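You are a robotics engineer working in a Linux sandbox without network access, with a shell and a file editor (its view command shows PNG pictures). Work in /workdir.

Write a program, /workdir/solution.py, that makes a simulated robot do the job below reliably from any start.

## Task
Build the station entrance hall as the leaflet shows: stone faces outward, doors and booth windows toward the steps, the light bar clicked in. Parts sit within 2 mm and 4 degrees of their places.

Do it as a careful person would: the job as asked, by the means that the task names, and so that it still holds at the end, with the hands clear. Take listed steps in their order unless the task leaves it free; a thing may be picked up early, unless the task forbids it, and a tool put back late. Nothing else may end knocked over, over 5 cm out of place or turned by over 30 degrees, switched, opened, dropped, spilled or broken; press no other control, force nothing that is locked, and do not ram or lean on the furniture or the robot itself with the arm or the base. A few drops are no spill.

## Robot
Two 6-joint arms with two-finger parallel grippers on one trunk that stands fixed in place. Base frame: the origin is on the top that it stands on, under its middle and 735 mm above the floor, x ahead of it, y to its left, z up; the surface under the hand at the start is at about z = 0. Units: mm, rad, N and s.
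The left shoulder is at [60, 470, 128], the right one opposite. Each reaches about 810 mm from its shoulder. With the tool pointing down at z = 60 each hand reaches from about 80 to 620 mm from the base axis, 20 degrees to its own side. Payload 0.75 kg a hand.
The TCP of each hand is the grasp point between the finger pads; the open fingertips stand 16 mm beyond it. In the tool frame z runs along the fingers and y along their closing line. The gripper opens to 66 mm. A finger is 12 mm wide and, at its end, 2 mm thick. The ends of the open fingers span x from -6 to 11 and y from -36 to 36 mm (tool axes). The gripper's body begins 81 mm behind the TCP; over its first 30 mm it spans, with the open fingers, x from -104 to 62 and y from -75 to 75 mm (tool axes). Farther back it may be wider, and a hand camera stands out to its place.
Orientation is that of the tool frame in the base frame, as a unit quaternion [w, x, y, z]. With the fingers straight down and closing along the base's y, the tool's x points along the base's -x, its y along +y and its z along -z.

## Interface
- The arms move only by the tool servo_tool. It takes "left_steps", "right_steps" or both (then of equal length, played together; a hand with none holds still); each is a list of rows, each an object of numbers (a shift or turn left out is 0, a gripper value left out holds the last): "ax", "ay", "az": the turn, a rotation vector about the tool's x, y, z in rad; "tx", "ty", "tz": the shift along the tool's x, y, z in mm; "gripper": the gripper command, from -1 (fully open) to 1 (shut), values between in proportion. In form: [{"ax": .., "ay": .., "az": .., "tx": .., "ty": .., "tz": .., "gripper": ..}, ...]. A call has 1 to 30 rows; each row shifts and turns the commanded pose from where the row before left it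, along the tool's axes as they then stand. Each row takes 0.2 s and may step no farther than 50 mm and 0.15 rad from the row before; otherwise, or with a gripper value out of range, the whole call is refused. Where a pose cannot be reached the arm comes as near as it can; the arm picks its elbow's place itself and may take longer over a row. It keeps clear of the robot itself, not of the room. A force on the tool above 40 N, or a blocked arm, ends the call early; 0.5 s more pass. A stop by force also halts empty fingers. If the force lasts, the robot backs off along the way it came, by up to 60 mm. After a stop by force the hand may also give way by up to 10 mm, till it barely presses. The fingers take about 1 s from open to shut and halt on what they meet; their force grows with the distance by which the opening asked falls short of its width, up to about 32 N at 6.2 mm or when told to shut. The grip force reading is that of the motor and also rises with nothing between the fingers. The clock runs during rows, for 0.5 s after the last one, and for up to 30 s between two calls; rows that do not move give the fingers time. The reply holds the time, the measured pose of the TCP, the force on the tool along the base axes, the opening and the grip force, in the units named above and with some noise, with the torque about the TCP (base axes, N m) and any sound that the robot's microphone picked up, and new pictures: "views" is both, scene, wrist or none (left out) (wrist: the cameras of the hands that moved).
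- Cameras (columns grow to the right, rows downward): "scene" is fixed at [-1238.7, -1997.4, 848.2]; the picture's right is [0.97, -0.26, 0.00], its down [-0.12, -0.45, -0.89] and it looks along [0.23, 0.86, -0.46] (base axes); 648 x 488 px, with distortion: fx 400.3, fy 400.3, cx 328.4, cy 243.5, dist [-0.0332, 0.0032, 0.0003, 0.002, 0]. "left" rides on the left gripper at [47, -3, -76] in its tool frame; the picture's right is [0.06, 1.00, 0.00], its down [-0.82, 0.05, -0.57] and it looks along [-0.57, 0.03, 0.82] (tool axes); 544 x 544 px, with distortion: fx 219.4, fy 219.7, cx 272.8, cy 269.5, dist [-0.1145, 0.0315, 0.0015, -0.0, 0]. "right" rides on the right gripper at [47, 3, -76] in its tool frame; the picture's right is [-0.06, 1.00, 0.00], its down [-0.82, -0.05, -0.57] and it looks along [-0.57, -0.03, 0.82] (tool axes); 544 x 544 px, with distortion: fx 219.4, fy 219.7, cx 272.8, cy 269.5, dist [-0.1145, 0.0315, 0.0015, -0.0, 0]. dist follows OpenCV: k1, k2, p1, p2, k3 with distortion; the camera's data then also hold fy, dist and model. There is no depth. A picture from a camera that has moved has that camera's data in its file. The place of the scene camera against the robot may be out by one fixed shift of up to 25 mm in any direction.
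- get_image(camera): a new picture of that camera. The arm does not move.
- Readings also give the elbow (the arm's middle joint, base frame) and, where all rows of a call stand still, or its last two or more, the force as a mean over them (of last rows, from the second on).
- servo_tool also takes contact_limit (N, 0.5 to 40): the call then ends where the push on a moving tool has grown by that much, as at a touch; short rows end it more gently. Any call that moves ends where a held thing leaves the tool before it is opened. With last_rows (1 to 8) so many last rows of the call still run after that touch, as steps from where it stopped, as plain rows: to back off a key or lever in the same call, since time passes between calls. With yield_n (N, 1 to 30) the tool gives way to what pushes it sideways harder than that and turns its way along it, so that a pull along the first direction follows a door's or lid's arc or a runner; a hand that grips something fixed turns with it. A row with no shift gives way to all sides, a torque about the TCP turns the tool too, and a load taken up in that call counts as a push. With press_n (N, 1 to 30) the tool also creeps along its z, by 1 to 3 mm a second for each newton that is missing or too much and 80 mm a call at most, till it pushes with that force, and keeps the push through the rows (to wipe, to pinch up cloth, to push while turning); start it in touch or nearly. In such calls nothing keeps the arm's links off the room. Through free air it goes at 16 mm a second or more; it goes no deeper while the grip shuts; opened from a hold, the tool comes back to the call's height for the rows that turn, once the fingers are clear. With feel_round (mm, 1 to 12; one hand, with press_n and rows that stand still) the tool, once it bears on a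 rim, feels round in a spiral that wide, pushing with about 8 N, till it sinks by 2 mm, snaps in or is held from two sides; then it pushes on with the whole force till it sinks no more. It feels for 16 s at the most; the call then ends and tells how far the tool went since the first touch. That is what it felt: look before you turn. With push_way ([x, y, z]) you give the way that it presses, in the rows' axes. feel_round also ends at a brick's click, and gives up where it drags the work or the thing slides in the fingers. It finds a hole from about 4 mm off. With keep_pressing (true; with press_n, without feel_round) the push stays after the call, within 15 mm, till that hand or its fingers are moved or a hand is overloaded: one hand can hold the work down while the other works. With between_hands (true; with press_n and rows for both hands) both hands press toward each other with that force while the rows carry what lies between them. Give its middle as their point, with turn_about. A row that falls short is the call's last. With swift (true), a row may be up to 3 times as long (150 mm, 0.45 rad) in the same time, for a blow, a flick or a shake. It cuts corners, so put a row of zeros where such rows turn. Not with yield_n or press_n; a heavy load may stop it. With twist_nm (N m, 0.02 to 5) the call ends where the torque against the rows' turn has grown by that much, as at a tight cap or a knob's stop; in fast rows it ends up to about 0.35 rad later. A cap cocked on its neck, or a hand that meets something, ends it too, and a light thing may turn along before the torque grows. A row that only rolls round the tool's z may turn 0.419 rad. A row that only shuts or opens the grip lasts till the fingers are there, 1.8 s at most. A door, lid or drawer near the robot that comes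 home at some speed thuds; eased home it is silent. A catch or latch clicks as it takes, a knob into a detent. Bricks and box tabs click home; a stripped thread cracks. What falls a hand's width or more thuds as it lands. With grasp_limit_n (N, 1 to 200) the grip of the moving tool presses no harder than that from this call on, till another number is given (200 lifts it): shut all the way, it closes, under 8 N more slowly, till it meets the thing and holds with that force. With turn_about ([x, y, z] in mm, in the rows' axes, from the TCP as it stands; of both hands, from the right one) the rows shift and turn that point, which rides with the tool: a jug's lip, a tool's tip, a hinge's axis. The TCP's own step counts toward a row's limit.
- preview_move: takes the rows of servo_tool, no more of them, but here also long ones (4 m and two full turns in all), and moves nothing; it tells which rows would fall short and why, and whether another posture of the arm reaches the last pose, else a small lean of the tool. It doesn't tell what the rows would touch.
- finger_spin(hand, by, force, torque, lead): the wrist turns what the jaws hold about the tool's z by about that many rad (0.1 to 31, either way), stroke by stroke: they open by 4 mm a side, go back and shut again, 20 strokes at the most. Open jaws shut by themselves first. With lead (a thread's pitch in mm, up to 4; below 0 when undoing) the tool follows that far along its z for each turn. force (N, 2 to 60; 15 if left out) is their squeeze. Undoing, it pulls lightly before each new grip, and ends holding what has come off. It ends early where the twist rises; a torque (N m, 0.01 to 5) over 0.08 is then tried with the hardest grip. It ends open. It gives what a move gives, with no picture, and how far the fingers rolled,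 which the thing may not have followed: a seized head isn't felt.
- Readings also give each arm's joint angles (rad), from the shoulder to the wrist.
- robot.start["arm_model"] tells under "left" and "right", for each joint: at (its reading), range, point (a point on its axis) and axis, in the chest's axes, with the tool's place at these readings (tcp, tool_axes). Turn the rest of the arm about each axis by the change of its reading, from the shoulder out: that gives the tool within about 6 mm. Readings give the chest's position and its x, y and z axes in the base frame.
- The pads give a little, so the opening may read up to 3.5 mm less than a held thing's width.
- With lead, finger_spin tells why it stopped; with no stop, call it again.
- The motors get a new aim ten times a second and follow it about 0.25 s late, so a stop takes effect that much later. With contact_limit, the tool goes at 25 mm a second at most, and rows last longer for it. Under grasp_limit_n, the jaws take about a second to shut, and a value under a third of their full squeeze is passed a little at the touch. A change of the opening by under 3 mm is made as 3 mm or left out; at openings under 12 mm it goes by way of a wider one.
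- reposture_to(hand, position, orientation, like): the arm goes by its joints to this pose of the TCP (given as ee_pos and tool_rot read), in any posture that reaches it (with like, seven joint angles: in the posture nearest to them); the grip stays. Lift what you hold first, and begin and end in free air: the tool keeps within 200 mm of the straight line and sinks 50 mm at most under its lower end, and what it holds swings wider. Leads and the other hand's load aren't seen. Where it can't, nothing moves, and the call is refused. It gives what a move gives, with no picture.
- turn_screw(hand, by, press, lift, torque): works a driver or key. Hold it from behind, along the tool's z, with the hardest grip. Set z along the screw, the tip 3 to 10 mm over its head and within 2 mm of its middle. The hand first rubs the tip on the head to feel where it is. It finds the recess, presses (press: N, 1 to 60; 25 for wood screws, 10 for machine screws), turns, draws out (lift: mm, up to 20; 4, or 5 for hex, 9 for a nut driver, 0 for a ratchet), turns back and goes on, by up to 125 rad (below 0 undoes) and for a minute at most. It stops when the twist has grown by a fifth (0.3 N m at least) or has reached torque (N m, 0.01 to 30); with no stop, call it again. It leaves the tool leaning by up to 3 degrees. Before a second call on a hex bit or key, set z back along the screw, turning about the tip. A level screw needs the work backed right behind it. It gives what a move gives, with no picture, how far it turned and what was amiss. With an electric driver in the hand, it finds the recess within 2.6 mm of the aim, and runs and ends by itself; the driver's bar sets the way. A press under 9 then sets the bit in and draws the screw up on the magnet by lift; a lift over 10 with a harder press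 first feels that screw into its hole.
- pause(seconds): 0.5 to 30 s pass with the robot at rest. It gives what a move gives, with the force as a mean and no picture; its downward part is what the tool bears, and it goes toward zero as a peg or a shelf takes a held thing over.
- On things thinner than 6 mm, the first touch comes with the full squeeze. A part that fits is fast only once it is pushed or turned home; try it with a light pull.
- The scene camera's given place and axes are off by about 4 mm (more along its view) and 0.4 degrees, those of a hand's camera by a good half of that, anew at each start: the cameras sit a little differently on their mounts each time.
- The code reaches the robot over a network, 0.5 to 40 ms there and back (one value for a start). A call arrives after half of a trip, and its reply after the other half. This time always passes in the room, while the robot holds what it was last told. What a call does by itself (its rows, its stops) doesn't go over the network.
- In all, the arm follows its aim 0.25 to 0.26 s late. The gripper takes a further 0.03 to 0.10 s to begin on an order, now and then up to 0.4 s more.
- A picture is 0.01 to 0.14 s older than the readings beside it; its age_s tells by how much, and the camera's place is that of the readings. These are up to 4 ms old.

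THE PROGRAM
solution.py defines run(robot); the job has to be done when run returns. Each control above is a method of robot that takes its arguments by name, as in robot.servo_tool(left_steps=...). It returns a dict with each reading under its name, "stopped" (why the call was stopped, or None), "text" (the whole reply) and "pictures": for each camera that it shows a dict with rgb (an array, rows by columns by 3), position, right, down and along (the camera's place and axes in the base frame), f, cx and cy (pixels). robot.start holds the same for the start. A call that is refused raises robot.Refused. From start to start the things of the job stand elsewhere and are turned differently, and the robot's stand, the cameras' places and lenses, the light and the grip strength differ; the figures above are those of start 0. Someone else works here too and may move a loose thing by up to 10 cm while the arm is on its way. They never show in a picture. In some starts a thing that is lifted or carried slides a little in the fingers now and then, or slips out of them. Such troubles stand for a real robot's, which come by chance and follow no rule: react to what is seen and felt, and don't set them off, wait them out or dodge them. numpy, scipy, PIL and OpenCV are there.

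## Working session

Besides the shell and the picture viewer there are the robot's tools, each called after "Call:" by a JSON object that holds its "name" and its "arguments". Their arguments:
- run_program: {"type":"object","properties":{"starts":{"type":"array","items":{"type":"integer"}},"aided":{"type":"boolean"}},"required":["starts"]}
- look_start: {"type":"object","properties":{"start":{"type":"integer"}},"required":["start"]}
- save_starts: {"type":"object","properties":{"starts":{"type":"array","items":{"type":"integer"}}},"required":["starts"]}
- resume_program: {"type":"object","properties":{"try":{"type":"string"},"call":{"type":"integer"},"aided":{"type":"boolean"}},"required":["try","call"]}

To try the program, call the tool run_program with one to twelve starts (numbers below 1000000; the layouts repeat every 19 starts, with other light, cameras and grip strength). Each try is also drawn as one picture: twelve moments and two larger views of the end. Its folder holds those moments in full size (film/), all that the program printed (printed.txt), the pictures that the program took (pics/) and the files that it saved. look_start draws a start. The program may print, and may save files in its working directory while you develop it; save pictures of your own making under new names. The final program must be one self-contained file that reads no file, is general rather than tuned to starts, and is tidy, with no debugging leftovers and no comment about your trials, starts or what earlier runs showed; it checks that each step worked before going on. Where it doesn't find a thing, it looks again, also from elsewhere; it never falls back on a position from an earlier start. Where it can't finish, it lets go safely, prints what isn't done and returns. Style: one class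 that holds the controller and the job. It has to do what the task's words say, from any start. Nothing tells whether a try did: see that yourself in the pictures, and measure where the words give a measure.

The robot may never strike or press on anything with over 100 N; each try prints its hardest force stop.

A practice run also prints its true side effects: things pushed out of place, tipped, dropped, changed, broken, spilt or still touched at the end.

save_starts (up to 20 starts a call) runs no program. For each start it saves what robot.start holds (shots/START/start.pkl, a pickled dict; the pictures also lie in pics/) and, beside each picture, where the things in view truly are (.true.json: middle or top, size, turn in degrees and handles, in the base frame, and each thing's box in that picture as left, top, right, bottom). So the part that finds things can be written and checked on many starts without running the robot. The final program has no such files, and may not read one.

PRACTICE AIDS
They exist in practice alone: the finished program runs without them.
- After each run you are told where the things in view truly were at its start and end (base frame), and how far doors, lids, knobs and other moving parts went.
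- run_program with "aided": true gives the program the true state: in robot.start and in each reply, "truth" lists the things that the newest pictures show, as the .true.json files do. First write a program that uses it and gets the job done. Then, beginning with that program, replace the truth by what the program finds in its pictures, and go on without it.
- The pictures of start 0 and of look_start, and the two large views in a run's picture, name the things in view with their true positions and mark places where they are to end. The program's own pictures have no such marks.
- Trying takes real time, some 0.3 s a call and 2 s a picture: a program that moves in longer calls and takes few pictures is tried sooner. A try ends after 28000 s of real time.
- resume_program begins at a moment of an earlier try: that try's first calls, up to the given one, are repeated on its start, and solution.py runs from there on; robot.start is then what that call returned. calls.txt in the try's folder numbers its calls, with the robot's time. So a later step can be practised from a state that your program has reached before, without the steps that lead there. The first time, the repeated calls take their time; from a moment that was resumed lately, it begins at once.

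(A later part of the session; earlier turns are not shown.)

```bash
cd /workdir && cat src/e_control.py src/f_plan.py
```

```text
# ---------------------------------------------------------------- controller

# Spreads of an arm's errors: joint zeros, sag per N m, the shoulder's pose, the camera's mount.
ARM_SPREADS = np.r_[[3 * DEG] * 6, [0.3 * DEG] * 6, 3, 3, 4, [0.4 * DEG] * 3, [2.5] * 3, [0.3 * DEG] * 3]
# The first sight of the plate fixes the world's frame, so both shoulders may be off together.
COMMON_ERROR = np.zeros((3, 48))
COMMON_ERROR[0, [12, 36]] = COMMON_ERROR[1, [13, 37]] = 40
COMMON_ERROR[2, [17, 41, 36]] = np.array([1, 1, -2 * SHOULDER['left'][1]]) * 5 * DEG
ERROR_PRIOR = np.diag(np.tile(ARM_SPREADS, 2) ** 2) + COMMON_ERROR.T @ COMMON_ERROR
JOINT_LEVERS = np.array([450, 450, 350, 200, 250, 100])
MARGINS = (18, 8)
EASY = 3.0  # the cost below which a grip counts as easy
MOST_SLIDE = 12.0  # a part that has slid farther in the fingers is set down and taken anew
RESERVE = 6.0  # a way must stay allowed if the hand comes this much nearer to its shoulder
SAG = 15.0  # the room that is kept under a carried part, in case it slides
SQUEEZES = {'turret': 13}  # in N, for parts with an edge that would dig into the pads
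MODEL_NOISE = np.linalg.inv(tightness(0.25, 0.06))
STIFFNESS = np.array([43, 265, 227, 10, 37, 10]) * 1100.0  # of the joints, in N mm per rad
# How tightly a placed part keeps its pose; how a held one does, if it sits firm and if it has slid.
SOCKET_SLACK, STOREY_SLACK = tightness((0.35, 0.35, 0.2), (0.6, 0.6, 0.3)), tightness((1.5, 1.5, 0.4), (0.2, 0.2, 0.4))
FIRM, SLID = tightness((1, 0.35, 1), (0.5, 1.5, 0.35)), tightness((4, 0.5, 4), (0.8, 7, 0.5))
PECKS = [0 * X, 0 * X] + [spin(Z * k * 2.4) @ Y * (1 + 0.08 * k) for k in range(14)]
HOMES = {'right': frame((270, -430, 260), downward(0)),
         'left': frame((250, 400, 260), downward(-40 * DEG, 20 * DEG))}
# Where to look for the plate; bearing, slant and distance of the looks at it; spots and bearings of a survey.
PLATE_LOOKS = ((330, -250), (330, -420), (330, -80), (220, -250))
CALIBRATION_LOOKS = {'right': ((0, 10, 330), (60, 20, 290), (120, 0, 270), (170, -15, 270), (60, -20, 280),
                               (-30, 20, 280), (-80, 0, 260)),
                     'left': ((-65, 35, 390), (-45, 45, 370), (-85, 50, 360))}
SURVEYS = {'right': ((250, -480, 0), (440, -470, -30), (130, -280, 60), (120, -80, 60), (270, -30, 30), (430, -40, 60)),
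           'left': ((130, 110, -60), (280, 130, -90), (440, 130, -30), (380, 40, -90))}


class Trouble(Exception):
    """A step did not work."""


class Builder:
    """Drives the robot and builds the hall."""

    def __init__(self, robot):
        self.robot = robot
        self.random = np.random.default_rng(1)
        self.errors, self.doubt, self.fixes = np.zeros(48), ERROR_PRIOR, []
        self.arms = [Record(name=name, slot=slice(24 * i, 24 * i + 24), aim=None, held=None, hold=None)
                     for i, name in enumerate(HANDS)]
        self.right, self.left = self.arms
        self.read(robot.start)
        for arm in self.arms:
            picture = robot.start['pictures'][arm.name]
            u, _, v = np.linalg.svd(np.c_[picture['right'], picture['down'], picture['along']])
            arm.mount = inverse(chain(arm.name, arm.q)[0]) @ frame(picture['position'], u @ v)
            arm.lens = np.r_[picture['f'], picture['fy'], picture['cx'], picture['cy'], picture['dist'][:4]]
        self.scenery, self.keep_out = [body(form, frame()) for form in ROOM], [body(UNSEEN, frame())]
        self.plate, self.things, self.views, self.mirages = None, [], [], {}
        self.reserve = RESERVE

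    # ---- readings and calibration

    def read(self, reply):
        """Takes in a reply; the joint angles are sharpened by the pose that comes with them."""
        self.reply = reply
        for arm in self.arms:
            q = np.delete(reply[arm.name + '_joint angles'], 2) * JOINT_SIGNS[arm.name]
            turn = Rotation.from_quat(np.roll(reply[arm.name + '_tool_rot'], -1)).as_matrix()
            T, points, axes = chain(arm.name, q)
            J = jacobian(points, axes, T[:3, 3])
            weighted = J.T @ tightness(0.08, 0.05)
            miss = offset(frame(reply[arm.name + '_ee_pos'], turn), T)
            arm.q = q + np.linalg.solve(weighted @ J + np.eye(6) / 0.0004 ** 2, weighted @ miss)
            arm.aim = arm.q if arm.aim is None else arm.aim
            arm.opening = reply[arm.name + '_grip_width']
            arm.force = np.array(reply[arm.name + '_contact_force'])
            if arm.held is not None:
                arm.held.T = self.tool(arm) @ arm.hold

    def shoulder_error(self, arm):
        return nudge(frame(SHOULDER[arm.name]), self.errors[arm.slot][12:18]) @ frame(-SHOULDER[arm.name])

    def joint_error(self, arm, q):
        return self.errors[arm.slot][:6] + self.errors[arm.slot][6:12] * gravity_torques(arm.name, q)

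    def tool(self, arm, q=None):
        """Where the tool truly is at these joint readings."""
        q = arm.q if q is None else q
        return self.shoulder_error(arm) @ chain(arm.name, q + self.joint_error(arm, q))[0]

    def eye(self, arm):
        """The camera's pose in the tool's frame."""
        return nudge(arm.mount, self.errors[arm.slot][18:])

    def readings_for(self, arm, T, limits=EASY_RANGE):
        """The joint readings at which the tool is truly at T, or None out of range."""
        q = joints_of(arm.name, inverse(self.shoulder_error(arm)) @ T)
        if q is None:
            return None
        q = q - self.joint_error(arm, q - self.joint_error(arm, q))
        q[5] = (q[5] + np.pi) % (2 * np.pi) - np.pi
        return q if ((q > limits[0]) & (q < limits[1])).all() else None

    def camera(self, arm, q):
        """The camera's pose at these readings and how it depends on the arm's errors."""
        B = self.shoulder_error(arm)
        T, points, axes = chain(arm.name, q + self.joint_error(arm, q))
        T = B @ T
        C = T @ self.eye(arm)
        J = jacobian(carry(B, points), axes @ B[:3, :3].T, C[:3, 3])
        rates = np.zeros((6, len(self.errors)))
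        rates[:, arm.slot] = np.hstack([J, J * gravity_torques(arm.name, q), lever(SHOULDER[arm.name], C),
                                        np.kron(np.eye(2), T[:3, :3])])
        return C, rates

    def learn(self, view):
        """Refits the arms' errors, given one more view whose true pose has been found."""
        seen = np.linalg.inv(view.spread) - view.info
        place = nudge(view.T, np.linalg.solve(seen + 1e-4 * np.eye(6), view.info @ offset(view.T, view.prior)))
        self.fixes.append((view.arm, view.q, place, np.linalg.solve(np.eye(6) + seen @ MODEL_NOISE, seen)))
        early = sum(arm is view.arm for arm, *_ in self.fixes) < 6
        for _ in range(3 if early else 1):
            H = np.linalg.inv(ERROR_PRIOR)
            pull = -H @ self.errors
            for arm, q, T, info in self.fixes:
                C, J = self.camera(arm, q)
                miss = offset(T, C)
                weighted = J.T @ info / (1 if early else 1 + miss @ info @ miss / 60)
                H, pull = H + weighted @ J, pull + weighted @ miss
            self.doubt = np.linalg.inv(H)
            self.errors = self.errors + self.doubt @ pull
        for fixture in self.scenery[1:len(ROOM)]:
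            fixture.T = self.shoulder_error(self.right)

    def blank(self, arm, q):
        """The view that an arm's camera has at these readings, still without a picture."""
        C, J = self.camera(arm, q)
        screens = [b for each in self.arms for b in self.limbs(each, q if each is arm else each.q, each.opening)]
        return Record(arm=arm, q=q, lens=arm.lens, T=C, prior=C, screens=screens,
                      info=np.linalg.inv(J @ self.doubt @ J.T + 4 * MODEL_NOISE))

    def snap(self, arm):
        view = self.blank(arm, arm.q)
        view.image = self.robot.get_image(camera=arm.name)['pictures'][arm.name]['rgb']
        return view

    # ---- motion

    def rows(self, arm, poses, stretch=1):
        """The steps of the tool that lead its command through these poses."""
        rows, T = [], chain(arm.name, arm.aim)[0]
        for pose in poses:
            way = offset(pose, T)
            n = int(max(np.linalg.norm(way[:3]) / 48, np.linalg.norm(way[3:]) / 0.145) / stretch) + 1
            for _ in range(n):
                row = np.r_[way[:3] @ T[:3, :3], way[3:] @ T[:3, :3]] / n
                rows.append(dict(zip(('tx', 'ty', 'tz', 'ax', 'ay', 'az'), row.tolist())))
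                T = nudge(T, way / n)
        return rows

    def send(self, arm, aims, rest=0, **options):
        """Plays joint aims as rows; returns why the robot stopped early, if it did."""
        rows = self.rows(arm, [chain(arm.name, aim)[0] for aim in aims])
        rows += [{'tz': 0.0}] * rest
        for i in range(0, len(rows), 30):
            self.read(self.robot.servo_tool(**{arm.name + '_steps': rows[i:i + 30]}, **options))
            if 'out of reach' in self.reply['text']:
                arm.aim = arm.q + FRICTION_MIDDLE
                raise Trouble('the arm fell short')
            if self.reply['stopped']:
                break
        arm.aim = aims[-1] if len(aims) else arm.aim
        return self.reply['stopped']

    def follow(self, arm, path, rest=0, touching=False, **options):
        """Leads the joints along a path of readings, each ahead by the lag that friction causes."""
        aims, at, aim, lead = [], arm.q, arm.aim, arm.aim - arm.q
        for q in path:
            moves = np.abs(q - at) > 0.05 * DEG
            lead = np.where(moves, FRICTION_MIDDLE + np.sign(q - at) * FRICTION_BAND, lead)
            aim, at = np.where(moves, q + lead, aim), np.where(moves, q, at)
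            aims.append(aim)
        stopped = self.send(arm, aims, rest, **options)
        if stopped:
            arm.aim = arm.q + FRICTION_MIDDLE
        elif not touching:
            lag = arm.aim - arm.q
            lag = np.where(moves, lag + 0.6 * (lead - lag), lag)
            arm.aim = arm.q + np.clip(lag, FRICTION_MIDDLE - 1.3 * FRICTION_BAND,
                                      FRICTION_MIDDLE + 1.3 * FRICTION_BAND)
        return stopped

    def straight(self, arm, start, goal, step=30):
        """The readings along a straight way of the tool, or None where they leave the range."""
        way = offset(goal, start)
        n = int(max(np.linalg.norm(way[:3]) / step, np.linalg.norm(way[3:]) / (step * 0.004))) + 1
        path = [self.readings_for(arm, nudge(start, way * (i + 1) / n), FULL_RANGE) for i in range(n)]
        return None if any(q is None for q in path) else path

    def glide(self, arm, goal, step=30, **options):
        path = self.straight(arm, self.tool(arm), goal, step)
        if path is None:
            raise Trouble('a pose is out of reach')
        return self.follow(arm, path, **options)

    def grip(self, arm, opening, **options):
        order = float(np.clip(1 - opening / 33, -1, 1))
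        self.read(self.robot.servo_tool(**{arm.name + '_steps': [{'gripper': order}]}, **options))


    # ---- planning

    def limbs(self, arm, q, opening):
        """The hand and the forearm as bodies, at these readings."""
        B = self.shoulder_error(arm)
        T, points, axes = chain(arm.name, q + self.joint_error(arm, q))
        forearm = frame(points[3], np.c_[np.cross(axes[4], axes[3]), axes[4], axes[3]])
        return hand_bodies(B @ T, opening) + [body(LOWER_ARM, B @ forearm)]

    def obstacles(self, arm, but=None, things=None):
        other = self.other(arm)
        return (self.scenery + self.keep_out + self.limbs(other, other.q, other.opening)
                + [thing for thing in things or self.things if thing is not but and thing is not arm.held])

    def room(self, arm, path, sag=0):
        """The clearance of the arm, and of what it holds even if that slides down by sag, at these readings."""
        clouds = []
        for q in path:
            bodies = self.limbs(arm, q, arm.opening)
            load = carry(bodies[0].T @ arm.hold, arm.held.shape.probes) if arm.held else np.zeros((0, 3))
            clouds.append(np.vstack([cloud(bodies), load, load[::2] - Z * sag]))
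        return clearance(np.array(clouds), self.obstacles(arm))

    def leg(self, arm, a, b, margin, sag):
        """Readings from one stop to the next, closer together where it is tight; None if it is too tight.

        From an end to a stop above it the tool only has to keep its clearance, and if the arm is long enough,
        it rises before it bends aside.
        """
        path = np.linspace(a.q, b.q, int(np.abs(b.q - a.q) @ JOINT_LEVERS / 22) + 2)
        if a.end is b.end:
            rise = a.rise + b.rise
            bend = [self.readings_for(arm, shifted(a.end, rise * (t ** 2.5, t ** 2.5, t)), FULL_RANGE)
                    for t in np.linspace(0, 1, int(np.abs(rise).sum() / 9) + 2)]
            if all(q is not None for q in bend):
                path = np.array(bend[::-1] if a.rise.any() else bend)
        moves = np.abs(np.diff(path, axis=0))
        way = np.r_[0, np.cumsum(moves @ JOINT_LEVERS)] * (a.end is not b.end)
        need = np.minimum(margin, np.minimum(a.room + 0.15 * way, b.room + 0.15 * (way[-1] - way)) - 1.5)
        if len(path) > 3 and (self.room(arm, path[3::6], sag) < need[3::6]).any():
            return None
        room = self.room(arm, path, sag)
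        if (room < need).any():
            return None
        times = np.maximum(moves @ JOINT_LEVERS / np.clip(3 * room[1:], 20, 75), moves.max(1) / 0.14)
        times = np.r_[0, np.cumsum(times + 1e-6)]
        ticks = np.linspace(0, times[-1], int(times[-1]) + 2)[1:]
        return list(np.array([np.interp(ticks, times, joint) for joint in path.T]).T) + [b.q]

    def routes(self, arm, start, goal, margins, sag):
        """Clear ways between two sets of readings, by way of stops above them; roomy and short ones first."""
        ends, legs = [], {}
        for q in (start, goal):
            T = self.tool(arm, q)
            backs = (0, 70, 150) if nearness(T[:3, 3], SHOULDER[arm.name]) > 270 else (0, -40, -100)
            rises = [Z * up + inward(arm.name, T) * back for up, back in product((25, 70, 120, 190), backs)]
            stops = [Record(q=q, rise=0 * Z, end=T)]
            stops += [Record(q=via, rise=rise, end=T) for rise in rises for via in [self.readings_for(arm, shifted(T, rise))]
                      if via is not None and np.abs(via - q).max() < 1.5]
            for stop, room in zip(stops, self.room(arm, [stop.q for stop in stops], sag)):
                stop.room = room
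            ends.append([stop for stop in stops if stop.q is q or stop.room > 8])
        ways = [[ends[0][0], a, b, ends[1][0]] for a, b in product(*ends)]
        ways.sort(key=lambda way: (np.abs(np.diff([stop.q for stop in way], axis=0)) @ JOINT_LEVERS).sum())
        for margin, way in product(margins, ways):
            pairs = {(id(a), id(b), margin): (a, b, margin) for a, b in zip(way, way[1:]) if a is not b}
            for key in sorted(pairs, key=lambda key: key not in legs):
                if key not in legs:
                    legs[key] = self.leg(arm, *pairs[key], sag)
                if legs[key] is None:
                    break
            else:
                yield [q for key in pairs for q in legs[key]]

    def allowed(self, arm, path):
        """Whether the robot finds that this path from here keeps clear of its own body."""
        picks = np.unique((np.linspace(0, 1, 28) ** 1.3 * (len(path) - 1)).round().astype(int))
        poses = [chain(arm.name, path[i] + FRICTION_MIDDLE)[0] for i in picks]
        poses = [shifted(T, inward(arm.name, T) * min(1.5 * i, self.reserve)) for i, T in enumerate(poses)]
        rows = self.rows(arm, poses, 20)
        try:
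            return 'every row is in reach' in self.robot.preview_move(**{arm.name + '_steps': rows})['text']
        except self.robot.Refused:
            return True

    def travel(self, arm, goal, then=()):
        """Takes the arm to these readings by a clear way; False if there is none."""
        demands = [(MARGINS, SAG), ((8, 4), 0)] if arm.held else [(MARGINS, 0)]
        for path in islice((path for demand in demands for path in self.routes(arm, arm.q, goal, *demand)), 3):
            if self.allowed(arm, path + list(then)):
                if self.follow(arm, path):
                    raise Trouble('the arm was stopped on its way: ' + self.reply['stopped'])
                return True
        return False

    def viewpoints(self, arm, target, distances, bearing=None, slants=(0, 20, 40)):
        """Readings from which the hand's camera sees the target, with the camera's place."""
        toward = np.arctan2(*(target - SHOULDER[arm.name])[1::-1])
        for distance, slant, turn in product(distances, slants, (0, -40, 40, -80, 80, -130, 130)):
            R = downward((toward if bearing is None else bearing) + turn * DEG, slant * DEG)
            sight = np.array([0, -0.55, 1]) / np.hypot(0.55, 1)
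            T = frame(target - R @ carry(self.eye(arm), sight * distance), R)
            q = self.readings_for(arm, T)
            if q is not None:
                yield q, carry(T, self.eye(arm)[:3, 3])
```

```bash
cd /workdir && cat src/g_find.py src/h_survey.py
```

```text
    # ---- finding things

    def floor(self, points):
        """The height of the table, the mat or the plate under these points."""
        if self.plate is None:
            return np.full(points.shape[:-1], MAT_TOP)
        heights, local = np.zeros(points.shape[:-1]), carry(inverse(self.plate.T), points)[..., :2]
        for s, top in ((MAT_BOARD, MAT_TOP), (PLATE, PLATE_TOP)):
            heights[((local > s.low[:2]) & (local < s.high[:2])).all(-1)] = top
        return heights

    def grounded(self, form, poses):
        """These poses, raised or lowered till the shape touches the floor."""
        probes = form.probes[::len(form.probes) // 150 + 1]
        points = np.vstack([probes, form.corners]) @ poses[:, :3, :3].transpose(0, 2, 1) + poses[:, None, :3, 3]
        poses[:, 2, 3] -= (points[..., 2] - self.floor(points)).min(1)
        return poses

    def search(self, views, form, spots, rest, wrong):
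        """The pose on the floor near these spots, and away from the wrong places, that best explains the views.

        The shape is tried lying as in the rotation rest and leaning from there; without rest, upright.
        """
        rng, size, n = self.random, form.high - form.low, 1200
        poses = spun(np.tile(frame() if rest is None else frame(R=rest), (n, 1, 1)), rng.uniform(0, 7, (n, 1)) * Z, form)
        inner = form.middle + 0.8 * (rng.choice(form.skin.points, n) - form.middle)
        poses[:, :3, 3] = rng.choice(spots, n) - (poses[:, :3, :3] @ inner[..., None])[..., 0]

        def vary(parents, scale):
            m = len(parents)
            turns = rng.normal(size=(m, 3)) * scale * 12 / (size.max() * 0.4 + 25)
            turns[:, :2] *= 0.6 * (rng.random((m, 1)) < 0.4) * (rest is not None)
            turns[:, 2] += (rng.random(m) < 0.15) * rng.integers(1, 4, m) * np.pi / 2
            young = spun(parents, turns, form)
            young[:, :2, 3] += rng.normal(size=(m, 2)) * rng.random((m, 1)) * scale * (6 + size.max() / 10)
            return self.grounded(form, young)

        def rate(poses, thin):
            middles = poses[:, :3, :3] @ form.middle + poses[:, :3, 3]
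            return evidence(views, form, poses, thin)[0] - 1e6 * (nearness(middles, wrong) < 20)

        return evolve(self.grounded(form, poses), rate, vary)

    def likely_spots(self, views, form, near, wrong):
        """Places on the floor, drawn by how well their colours speak for the shape."""
        spots = np.mgrid[-20:560:5.0, -700:400:5.0, 0:1].reshape(3, -1).T
        spots = spots[(nearness(spots, wrong) > 25) & (near is None or nearness(spots, near) < 20 + max(form.high))]
        if not len(spots):
            return spots
        spots[:, 2] = self.floor(spots)
        hope = np.max([promise(views, form, spots + Z * h) for h in {7, max(0.6 * form.high[2], 7)}], 0) ** 3
        return self.random.choice(spots, 500, p=hope / hope.sum()) if hope.any() else spots[:0]

    def find_plate(self, view):
        """Looks for the base plate in a view, and sets up the work board around it."""
        wrong = []
        digest(view, self.scenery + [body(MAT_EVERYWHERE, frame())])
        for _ in range(4):
            spots = self.likely_spots([view], PLATE, None, wrong)
            if not len(spots):
                break
            T = self.search([view], PLATE, spots, None, wrong)
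            self.plate = body(PLATE, T, place=T)
            self.scenery += [body(form, T) for form in BOARD] + [self.plate]
            if self.align(view) and np.linalg.norm(carry(view.prior @ inverse(view.T), T[:3, 3]) - T[:3, 3]) < 50:
                self.learn(view)
                return True
            view.T = view.prior
            self.plate, self.scenery = None, self.scenery[:len(ROOM)]
            wrong += list(carry(T, np.mgrid[-75:76:25, -50:51:25, 0:1].reshape(3, -1).T))
        return False

    def align(self, view):
        """Finds where a view was truly taken from, by what is known to be in it; False if it can't."""
        spread = np.linalg.inv(view.info)
        doubt = np.sqrt(np.trace(spread[3:, 3:]) + np.trace(spread[:3, :3]) / 300 ** 2)
        known = [self.plate] + [thing for thing in self.things if thing.done or view.arm is self.left]
        if doubt > 1.2 * DEG:
            def vary(parents, scale):
                slips = self.random.multivariate_normal(np.zeros(6), spread, len(parents))
                return np.array([view.T @ inverse(nudge(view.T, x * scale * 0.4)) for x in slips]) @ parents

            blind = Record(**vars(view))
            digest(blind, self.scenery[:len(ROOM) + 1])
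            blind.reach[blind.stuff != HIDDEN] = np.inf
            seeming = evolve(vary(np.tile(self.plate.T, (2500, 1, 1)), 2.5),
                             lambda poses, thin: evidence([blind], PLATE, poses, thin)[0], vary)
            view.T = self.plate.T @ inverse(seeming) @ view.T
            fit([view], [self.plate], self.scenery + self.things)
            fit([view], known, self.scenery + self.things)
        fit([view], known, self.scenery + self.things)
        return view.share > (0.7 if doubt > 1.2 * DEG else 0.6) and view.count > 25

    def register(self, view):
        """Learns from a view where it shows enough of what is known."""
        if self.align(view):
            self.learn(view)
        else:
            view.T = view.prior

    def refine(self, views, thing, info):
        """Fits a loose thing's pose to views that are taken as true."""
        thing.prior, thing.info = thing.T, info
        fit([Record(**dict(vars(view), info=None)) for view in views], [thing], self.scenery + self.things)
        thing.info = None
        if thing.T[2, 2] > np.cos(3 * DEG):
            level = frame(thing.T[:3, 3], spin(Z * heading(thing.T)))
            thing.T = shifted(level, (thing.T[:3, :3] - level[:3, :3]) @ thing.shape.middle)

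    def appraise(self, views, form, T):
        """A part fitted to digested views from this pose, with a merit from 0 to about 1."""
        thing, level = body(form, T, done=False, racked=False), T[2, 2] > 0.9999
        self.refine(views, thing, tightness((4, 4, 1), (0.05, 0.05, 6) if level else 6))
        front, doors = marks(views, thing)
        if front < -0.25 * level:
            thing.T = thing.T @ HALF_TURN
        (gain,), (area,) = evidence(views, form, thing.T[None])
        outlined = thing.share > 0.68 and thing.count > 60 and area > 1500 and gain > 0
        coloured = gain > max((0.5 if form is BAR else 0.9) * area, 300)
        plausible = (outlined or coloured) and (doors > 0) == (form is DOOR_WALL)
        afloat = max(abs(thing.T[2, 3] - self.grounded(form, thing.T[None].copy())[0, 2, 3]) - 3, 0)
        thing.merit = plausible * (thing.share + 0.05 * (gain / (area + 1) - 2) + 0.07 * level - 0.03 * afloat)
        return thing

    def locate(self, views, form, guess=None, wrong=(), strict=False):
        """One more part of this shape in the digested views, near the guessed pose if there is one; or None."""
        wrong, near = list(wrong), None if guess is None else carry(guess, form.middle)
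        racks = [self.plate.T @ upright(x, y, MAT_TOP - PLATE_TOP) for w, _, x, y in RACKS
                 if abs(2 * form.high[0] - w) < 1 and form.high[2] > 90]
        tries = []
        for T in sorted(racks, key=lambda T: -evidence(views, form, T[None])[0][0])[:2] if guess is None else [guess]:
            tries.append(self.appraise(views, form, T))
            if tries[-1].merit > (0.45 if guess is None else 0.65) and max(form.high) > 50:
                tries[-1].racked = guess is None
                return tries[-1]
        rests = [spin(v * np.pi / 2) for v in (0 * X, X, 2 * X, Y, -X, -Y)[:{1: 6, 2: 4}.get(form.turns, 3)]]
        for _ in range(3 if near is None and not strict else 1):
            spots = self.likely_spots(views, form, near, wrong)
            for rest in ([None] + rests) * bool(len(spots)):
                tries.append(self.appraise(views, form, self.search(views, form, spots, rest, wrong)))
                if tries[-1].merit > 0.8 and near is None:
                    break
            best = max(tries, key=lambda thing: thing.merit, default=None)
            if best is None or best.merit > (0.72 if strict else 0.46):
                return best
            wrong += [carry(thing.T, form.middle) for thing in tries]
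        return None

    # ---- looking

    def other(self, arm):
        return self.left if arm is self.right else self.right

    def go_home(self, arm):
        home = self.readings_for(arm, HOMES[arm.name])
        return np.abs(home - arm.q).max() < 0.1 or self.travel(arm, home)

    def park(self, arm):
        if not self.go_home(arm):
            raise Trouble(f'the {arm.name} arm has no clear way back')

    def look(self, arm, target, distances, bearing=None, slants=(0, 20, 40), apart=(), blockers=()):
        """A view of the target from a free place that is apart from others, or None."""
        self.park(self.other(arm))
        for q, place in self.viewpoints(arm, target, distances, bearing, slants):
            sightline = (target - place) / np.linalg.norm(target - place)
            hidden = cast(blockers, place, sightline[None])[0][0] < sightline @ (target - place)
            if not hidden and nearness(place, apart) > 90 and self.room(arm, [q])[0] > 12 and self.travel(arm, q):
                view = self.snap(arm)
                if self.plate is not None:
                    self.register(view)
                return view
        return None

    def calibrate(self, arm, need):
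        """Looks at the plate from several sides, till the arm's errors are known."""
        looks = CALIBRATION_LOOKS[arm.name]
        for tries, (bearing, slant, distance) in enumerate(looks * 2):
            if tries >= len(looks) and sum(fix[0] is arm for fix in self.fixes) >= need:
                break
            distance += 35 * (tries >= len(looks))
            view = self.look(arm, self.plate.T[:3, 3], distance + np.array([0, 40, 90]), bearing * DEG, (slant, slant + 15))
            self.views += [view] * (view is not None)
        if sum(fix[0] is arm for fix in self.fixes) < need:
            raise Trouble(f'the {arm.name} camera cannot be set against the plate')

    def set_up(self):
        """Finds the plate, calibrates both arms on it, and finds the parts."""
        for x, y in PLATE_LOOKS:
            view = self.look(self.right, np.array([x, y, 0]), (380, 340), 0) if self.plate is None else None
            if view is not None:
                self.find_plate(view)
        if self.plate is None:
            raise Trouble('the base plate is not in sight')
        self.calibrate(self.right, 6)
        self.survey(self.right, 0)
        self.calibrate(self.left, 3)
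        for thing in [thing for thing in self.things if thing.merit < 0.6]:
            self.inspect(thing)
        if self.missing():
            self.survey(self.left, 0)
        self.keep_out = []

    def missing(self):
        """The shapes of the parts that are not accounted for, the largest first."""
        forms = [s.form for s in STEPS]
        for thing in self.things:
            del forms[[form is thing.shape for form in forms].index(True)]
        return sorted(forms, key=lambda form: -form.skin.areas.sum())

    def survey(self, arm, turn):
        """Looks over an arm's side of the table, and takes in the missing parts that show."""
        for x, y, bearing in SURVEYS[arm.name]:
            view = self.look(arm, np.array([x, y, 0]), (280, 320, 370), (bearing + turn) * DEG)
            self.views += [view] * (view is not None)
        self.take_in(self.views)

    def take_in(self, views):
        for view in views:
            digest(view, self.scenery + self.things)
        for strict in (True, False):
            for form in self.missing():
                thing = self.locate(views, form, None, self.mirages.get(form.name, []), strict)
                if thing is not None:
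                    self.things.append(thing)
                    for view in views:
                        paint(view, [thing])

    def forget(self, thing):
        self.things = [other for other in self.things if other is not thing]

    def inspect(self, thing):
        """Looks at a loose part from close by; returns it as it is found now, or None."""
        form, views = thing.shape, []
        middle = carry(thing.T, form.middle)
        distances = np.array([130, 170, 220]) + 0.6 * max(form.high)
        arms = sorted(self.arms, key=lambda arm: nearness(middle, SHOULDER[arm.name]) - 120 * (arm is self.right))
        for arm, slants in ((arms[0], (10, 30, -15)), (arms[0], (-15, 10, 30, 50)), (arms[1], (30, 10, 50))):
            if len(views) < 2:
                face = thing.T[:3, 1] * np.sign(thing.T[:3, 1] @ (middle - SHOULDER[arm.name]))
                bearing = np.arctan2(face[1], face[0]) if form is BOOTH and not views else None
                view = self.look(arm, middle, distances, bearing, slants, [v.T[:3, 3] for v in views],
                                 [other for other in self.things if other is not thing])
                views += [view] * (view is not None)
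        self.forget(thing)
        for view in views:
            digest(view, self.scenery + self.things)
        found = self.locate(views, form, thing.T) if views else None
        if found is None and views:
            found = self.locate(views, form)
        if found is None:
            self.mirages[form.name] = [middle] + self.mirages.get(form.name, [])[:1]
        else:
            if 'wall' in form.name and found.T[:3, 1] @ thing.T[:3, 1] < -0.9:
                found.T = found.T @ HALF_TURN
            self.things.append(found)
        return found

    def loose(self, form):
        """A loose part of this shape, just seen from close by; the table is searched for it if need be."""
        searches = [(arm, turn) for turn in (0, 50, -50) for arm in self.arms]
        while True:
            for _ in range(3):
                things = [thing for thing in self.things if thing.shape is form and not thing.done]
                if things:
                    thing = min(things, key=lambda t: (t.racked, nearness(t.T[:3, 3], SHOULDER['right'])))
                    thing = thing if thing.racked else self.inspect(thing)
                    if thing is not None:
                        thing.racked = False
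                        return thing
            if not searches:
                raise Trouble(f'the {form.name} is not in sight')
            arm, turn = searches.pop(0)
            self.views = self.views[-8:] * (len(searches) < 5)
            self.survey(arm, turn)
```

```bash
cd /workdir && cat src/i_handle.py
```

```text
    # ---- choosing a grip

    def way_in(self, arm, T, grip):
        """The readings from above down to a grip on a part at T, or None."""
        G = T @ inverse(grip.hold)
        if not points_down(G):
            return None
        up = Z - G[2, 1] * G[:3, 1]
        path = [self.readings_for(arm, shifted(G, up * height)) for height in (0, 13, 26, HOVER)]
        return None if any(q is None for q in path) else path[::-1]

    def access(self, arm, thing, T, grip, later=None):
        """What it costs to have the hand at a grip on the thing at T; infinite where it can't be.

        With later, the parts are taken to stand as they do in that list.
        """
        path = self.way_in(arm, T, grip)
        if path is None:
            return np.inf
        limbs = [self.limbs(arm, q, grip.opening) for q in path]
        fingers, rest = (np.array([cloud(bodies[k]) for bodies in limbs]) for k in (slice(1, 3), slice(0, 4, 3)))
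        obstacles = self.obstacles(arm, thing, later)
        low = [b for b in obstacles if carry(b.T, b.shape.box)[:, 2].max() < PLATE_TOP + 3 and not hasattr(b, 'done')]
        if clearance(fingers[-1:], low)[0] < 0.8:
            return np.inf
        beside = clearance(fingers, [b for b in obstacles if all(b is not floor for floor in low)]).min()
        above = clearance(rest, obstacles).min() if beside > 2 else 0
        stretch, roll = max(0.7 - path[0][2], 0), abs(T[2, :3] @ grip.hold[1, :3])
        return 6 / beside + 20 / above + 4 * stretch + 3 * roll if above > 5 else np.inf

    def spare_places(self, thing, rest, later=None):
        """Poses with the rotation rest, turned about z, in which a thing would stand free on the floor."""
        form = thing.shape
        spots = np.mgrid[130:461:22.0, -560:101:22.0, 0:1].reshape(3, -1).T
        spots[:, 2] = self.floor(spots)
        obstacles = [b for b in self.scenery + self.things + (later or [])
                     if b is not thing and b.shape is not ROOM[0] and b.shape is not MAT_BOARD]
        poses = np.array([shifted(frame(spot, R), -R @ form.middle)
                          for R in (spin(Z * yaw) @ rest for yaw in np.arange(0, 360, 30) * DEG) for spot in spots])
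        poses = self.grounded(form, poses)
        outlines = (form.middle + (form.probes[::len(form.probes) // 60 + 1] - form.middle))
        clouds = outlines @ poses[:, :3, :3].transpose(0, 2, 1) + poses[:, None, :3, 3]
        floors = np.concatenate([self.floor(clouds + 8 * v) for v in (X, -X, Y, -Y)], 1)
        room = clearance(clouds, obstacles, 45.0) * (np.ptp(floors, axis=1) == 0)
        order = np.argsort(nearness(poses[:, :3, 3], (220, -230, 0)) / 8 - room + self.random.uniform(0, 12, len(room)))
        return poses[order[room[order] > 14]]

    def handy(self, thing, T, later=None):
        """Whether one of the hands has an easy grip on the thing at T."""
        return any(grip.cost + self.access(arm, thing, T, grip, later) < EASY
                   for arm in self.arms for grip in grips_of(thing.shape) if grip.cost < EASY - 1)

    def plans(self, thing, goals, later=None):
        """Ways to bring a thing to one of the goals, or else nearer: arm, grip, pose, and whether it is a goal.

        With later, its turn is still to come, and it is only brought to where it can be had among these parts.
        """
        grips, ends, starts = grips_of(thing.shape), {}, {}

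        def end(grip):
            if id(grip) not in ends:
                ends[id(grip)] = min(((self.access(self.right, thing, T, grip, later), T) for T in goals), key=lambda e: e[0])
            return ends[id(grip)]

        def start(arm, grip):
            if (arm.name, id(grip)) not in starts:
                starts[arm.name, id(grip)] = self.access(arm, thing, thing.T, grip)
            return starts[arm.name, id(grip)]

        def ranked(costed, lot):
            found = ((cost + grip.cost, grip) for cost, grip in costed if cost < np.inf)
            while batch := sorted(islice(found, lot), key=lambda pair: pair[0]):
                yield from (grip for _, grip in batch)

        fine = [grip for grip in grips if grip.cost < 4]
        for grip in ranked(((start(self.right, g) + end(g)[0], g) for g in fine
                            if not later and start(self.right, g) < np.inf), 16):
            yield self.right, grip, end(grip)[1], True
            starts['right', id(grip)] = np.inf
        sides = [thing.T[:3, :3]] + rests_of(thing.shape) if thing.T[2, 2] < 0.9 else []
        for choosy, rest in product((True, False), [UPRIGHT] + sides):
            facing = [grip for grip in grips if points_down(frame(R=rest) @ inverse(grip.hold))]
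            nexts = ([g for g in facing if g.cost < 4 and points_down(inverse(g.hold))] if rest[2, 2] < 0.5
                     else list(islice(ranked(((end(g)[0], g) for g in fine), 24), 8)))
            places = self.spare_places(thing, rest, later)
            for arm in self.arms:
                self.park(self.other(arm))
                placeless = 0
                for grip in ranked(((start(arm, g), g) for g in facing), 10):
                    for T in islice((T for T in places if self.way_in(arm, T, grip)), 120):
                        if self.access(arm, thing, T, grip) < EASY and (
                                not choosy or any(self.access(self.right, thing, T, g, later) < 2 for g in nexts)):
                            yield arm, grip, T, False
                            starts[arm.name, id(grip)] = np.inf
                            break
                    else:
                        placeless += 1
                        if placeless == 10:
                            break

    # ---- handling

    def check_grip(self, arm):
        if arm.opening < 0.55 * arm.width:
            raise Trouble(f'the {arm.held.shape.name} has left the fingers')

    def bring(self, arm, T, step=10, **options):
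        """Takes the held part straight to T."""
        self.glide(arm, T @ inverse(arm.hold), step, **options)
        self.check_grip(arm)

    def grasp(self, arm, thing, grip):
        """Shuts the fingers on a thing; False if the hand finds no way to it."""
        path = self.way_in(arm, thing.T, grip)
        self.park(self.other(arm))
        if abs(arm.opening - grip.opening) > 0.5:
            self.grip(arm, grip.opening)
        if not self.travel(arm, path[0], path[1:]):
            return False
        for height in (13, 0):
            view, level, was, share = self.snap(arm), thing.T[2, 2] > 0.9999, thing.T, thing.share
            self.refine([view], thing, tightness((2, 2, 0.7), (0.05, 0.05, 2) if level else 2.5) * (1 if height else 4))
            if thing.share < (share - 0.1 if np.linalg.norm(offset(thing.T, was)[:3]) > 4.5 else 0.22):
                raise Trouble(f'the {thing.shape.name} is no longer where it was')
            G = thing.T @ inverse(grip.hold)
            self.glide(arm, shifted(G, (Z - G[2, 1] * G[:3, 1]) * height), 10, rest=1)
        for bound in (1.3, 1.3, 1.6, 2, 2.5, 3, 3.5):
            if np.linalg.norm(offset(self.tool(arm), G)[:3]) < bound:
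                break
            self.glide(arm, G, rest=1)
        else:
            raise Trouble(f'the hand does not come to rest at the {thing.shape.name}')
        hold = inverse(self.tool(arm)) @ thing.T
        self.grip(arm, 0, grasp_limit_n=SQUEEZES.get(thing.shape.name, 200))
        if not -6 < arm.opening - grip.width < 2.5 or arm.opening < 2:
            raise Trouble(f'the fingers did not get hold of the {thing.shape.name}')
        arm.held, arm.hold, arm.width, arm.grip = thing, squared(hold, grip), arm.opening, grip
        arm.seen, arm.origin = inverse(self.eye(arm)) @ arm.hold, thing.T
        return True

    def slide(self, arm):
        """How far the held part is from where the pads should have it."""
        return np.linalg.norm(carry(arm.hold @ inverse(arm.grip.hold), PAD_MIDDLE) - PAD_MIDDLE)

    def sights(self, views, learn=True):
        """These views, set against the plate and the placed parts, whose poses are measured anew."""
        placed = [thing for thing in self.things if thing.done]
        for thing in placed:
            thing.prior, thing.info = thing.place, SOCKET_SLACK if thing.base is self.plate else STOREY_SLACK
        fit(views, [self.plate] + placed, self.scenery + self.things)
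        for thing in placed:
            thing.info = None
        for view in views:
            if learn and view.count > 50 and view.share > 0.55:
                self.learn(view)
            view.prior, view.info = view.T, np.linalg.inv(view.spread + 0.2 * MODEL_NOISE)
        return views

    def gauge(self, thing, views, close, wide):
        """Measures a thing: close to where it should be, or else within the wide spread; returns the views."""
        form, others = thing.shape, self.scenery + [other for other in self.things if other is not thing]

        def attempt(T, info):
            trial = body(form, T, info, views=[Record(**vars(view)) for view in views])
            trial.lines = fit(trial.views, [trial], others)
            return trial

        def vary(parents, scale):
            return jittered(parents, np.linalg.inv(wide) * (0.4 * scale) ** 2, self.random)

        for view in views:
            digest(view, others)
        tries, T = [attempt(thing.T, close), attempt(thing.T, wide)], thing.T
        for _ in range(4 if len(views) > 1 else 0):
            last, T = T, evolve(vary(np.tile(T, (800, 1, 1)), 3.5),
                                lambda poses, thin: evidence(views, form, poses, thin)[0], vary, 8)
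            tries.append(attempt(T, close))
            if np.linalg.norm(offset(T, last)[:3]) < 8 or tries[0].share > 0.7:
                break
        gains, areas = evidence(views, form, np.array([trial.T for trial in tries]))
        self.trials = tries, gains / (areas.mean() + 1)
        merits = [trial.share + (0.06 if len(views) > 1 else 0.2) * (trial is tries[0]) for trial in tries] + 0.12 * gains / (areas.mean() + 1)
        best = tries[merits.argmax()]
        thing.T, thing.share = best.T, best.share
        return best.views

    def play(self, arm, info):
        """The covariance of the held part's pose, from the tightness of its pinch in the tool's axes."""
        T = self.tool(arm)
        pads = lever(carry(T, PAD_MIDDLE), arm.held.T) @ np.kron(np.eye(2), T[:3, :3])
        return pads @ np.linalg.inv(info) @ pads.T

    def gauge_held(self, arm, arms, touching=False):
        """Measures how a part lies between the pads, where it can slide and pivot; False if it doesn't show."""
        thing, views = arm.held, self.sights([self.snap(each) for each in arms], not touching)
        thing.T = views[0].T @ inverse(self.eye(arm)) @ squared(self.eye(arm) @ arm.seen, arm.grip)
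        camera = lever(views[0].T[:3, 3], thing.T)
        camera = camera @ np.linalg.inv(views[0].info) @ camera.T
        views = self.gauge(thing, views, *(np.linalg.inv(self.play(arm, info) + camera) for info in (FIRM, SLID)))
        if thing.share > 0.3:
            arm.hold, arm.seen = inverse(self.tool(arm)) @ thing.T, inverse(views[0].T) @ thing.T
        thing.T = self.tool(arm) @ arm.hold
        return thing.share > 0.3

    def watch(self, T):
        """Brings the left camera to where it tells most about the part in the right hand, once that is at T."""
        thing, spots = self.right.held, []
        others = self.scenery + [other for other in self.things if other is not thing]

        def insight(arm, q):
            line = outline(self.blank(arm, q), body(thing.shape, T), others)
            J = leverage(line, line.thing)
            return J.T * line.span @ J

        known = np.linalg.inv(self.play(self.right, SLID)) + insight(self.right, self.right.q)
        weights = np.r_[1, 1, 0.3, 0, 0, thing.shape.high[0] ** 2]
        for q, _ in self.viewpoints(self.left, carry(T, thing.shape.middle * (1, 1, 0.5)),
                                    (230, 280, 340, 420), None, (35, 50, 65)):
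            if self.room(self.left, [q])[0] > 28:
                spots.append((np.diag(np.linalg.inv(known + insight(self.left, q))) @ weights, q))
        for _, q in sorted(spots, key=lambda spot: spot[0])[:6]:
            if self.travel(self.left, q):
                return self.arms
        return [self.right]

    def carry_to(self, arm, T):
        q = self.readings_for(arm, T @ inverse(arm.hold))
        if q is None or not (self.travel(arm, q) or self.go_home(arm) and self.travel(arm, q)):
            raise Trouble(f'there is no clear way for the {arm.held.shape.name}')
        self.check_grip(arm)

    def release(self, arm):
        """Eases the arm, opens the fingers and draws them off upward."""
        self.send(arm, [arm.q + FRICTION_MIDDLE])
        self.grip(arm, arm.grip.opening)
        arm.held = None
        self.glide(arm, shifted(self.tool(arm), Z * 30), 8)

    def set_down(self, arm, T):
        self.carry_to(arm, shifted(T, Z * 28))
        self.gauge_held(arm, [arm])
        self.bring(arm, shifted(T, Z * 5), rest=1)
        self.bring(arm, shifted(T, -Z * 2), 3, rest=1, touching=True)
        arm.held.T = self.grounded(arm.held.shape, arm.held.T[None])[0]
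        self.release(arm)

    def peck(self, arm, goal, depth, lead):
        """Feels lightly for the seat with the held part; True once its foot is well past the rim.

        The aim leads the goal sideways by lead, which is adjusted to the miss.
        """
        for push in (1.5, 3.2, 4.6):
            self.bring(arm, shifted(goal, Z * (depth - push) + lead), rest=1, touching=True)
            miss = offset(arm.held.T, goal)[:3]
            if miss[2] < depth - 2.3:
                return True
            if arm.force[2] > 5.5 or (np.abs(miss[:2]).max() > 1.3 and miss[2] > depth - 0.7):
                break
        lead[:2] = np.clip(lead - 0.25 * miss, -1.5, 1.5)[:2]
        self.bring(arm, shifted(goal, Z * (depth + 3) + lead))
        return False

    def press(self, arm, forces):
        """Bears straight down with these forces in turn, till a snap is heard, and eases off; True after a snap."""
        start, (T, points, axes) = self.tool(arm), chain(arm.name, arm.q)
        J = jacobian(points, axes, T[:3, 3])
        give = -J[2] / STIFFNESS
        aim, heard = arm.q + FRICTION_MIDDLE + FRICTION_BAND * np.clip(give / 0.0003, -1, 1), []
        for force in forces:
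            stopped = self.send(arm, [aim + give * force], rest=2)
            heard.append('snap' in self.reply['text'] or 'click' in self.reply['text'])
            if stopped or any(heard[:-1]):
                break
            aim = aim - 0.6 * np.linalg.solve(J, offset(self.tool(arm), start) * (1, 1, 0, 1, 1, 1))
        self.send(arm, [arm.q + FRICTION_MIDDLE + 0.5 * give], rest=1)
        return any(heard)

    def seat(self, step, base, place):
        """Sets the part in the right hand into its place on the base, and lets it go."""
        arm, thing = self.right, self.right.held
        thing.base, thing.place, clicked = base, place, step.form is not BAR

        def goal(height=0):
            return shifted(base.T @ inverse(base.place) @ place, Z * height)

        def home(aside, above):
            miss = misfit(step.form, thing.T, goal())
            return clicked and thing.share > 0.3 and miss[0] < aside and miss[1] < above and miss[2] < 4

        def check():
            if not self.gauge_held(arm, arms) or self.slide(arm) > MOST_SLIDE:
                raise Trouble(f'the {step.form.name} does not sit well in the fingers')

        entries = [shifted(goal(step.depth + 22), base.T[:3, 1] * aside) for aside in (0, -9, 9)]
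        shafts = [np.vstack([carry(T, thing.shape.probes) + Z * up for up in (-16, 30, 75)]) for T in entries]
        entry = entries[clearance(np.array(shafts), self.obstacles(arm), 5.0).argmax()]
        self.carry_to(arm, entry)
        arms = self.watch(goal(step.depth + 4))
        check()
        self.bring(arm, shifted(entry, -Z * 16))
        lead = 0.6 * inward(arm.name, goal())
        for aside in PECKS:
            self.bring(arm, goal(step.depth + 4), rest=1)
            check()
            if any(self.peck(arm, shifted(goal(), aside), step.depth, lead) for _ in range(2)):
                self.bring(arm, goal(), 3, touching=True)
                clicked |= self.press(arm, [4] if clicked else range(4, 34, 4))
                self.gauge_held(arm, arms, True)
                if home(3, 3):
                    break
                self.bring(arm, shifted(thing.T, Z * max(step.depth + 3 - offset(thing.T, goal())[2], 3)))
        else:
            raise Trouble(f'the {step.form.name} does not go into its place')
        if base is not self.plate and step.form is not DOME or step.form is FRAME:
            self.centre(arm, arms)
        self.release(arm)
        thing.T = goal()
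        views = self.gauge(thing, self.sights([self.snap(each) for each in arms]), tightness(0.7, 0.7), tightness(3, 4))
        if step.form is BOOTH and marks(views, thing)[0] < -0.5:
            thing.T = thing.T @ HALF_TURN
        if not home(2.5, 2.2):
            raise Trouble(f'the {step.form.name} has not stayed in its place')
        thing.done = step

    def centre(self, arm, arms):
        """The upper storeys sway on the walls and columns: leads them back over the plate by the held part."""
        thing = arm.held
        for _ in range(4):
            if misfit(thing.shape, thing.T, thing.place)[0] < 0.8:
                break
            self.bring(arm, shifted(thing.place, Z * offset(thing.T, thing.place)[2]), rest=1)
            self.gauge_held(arm, arms, True)
```

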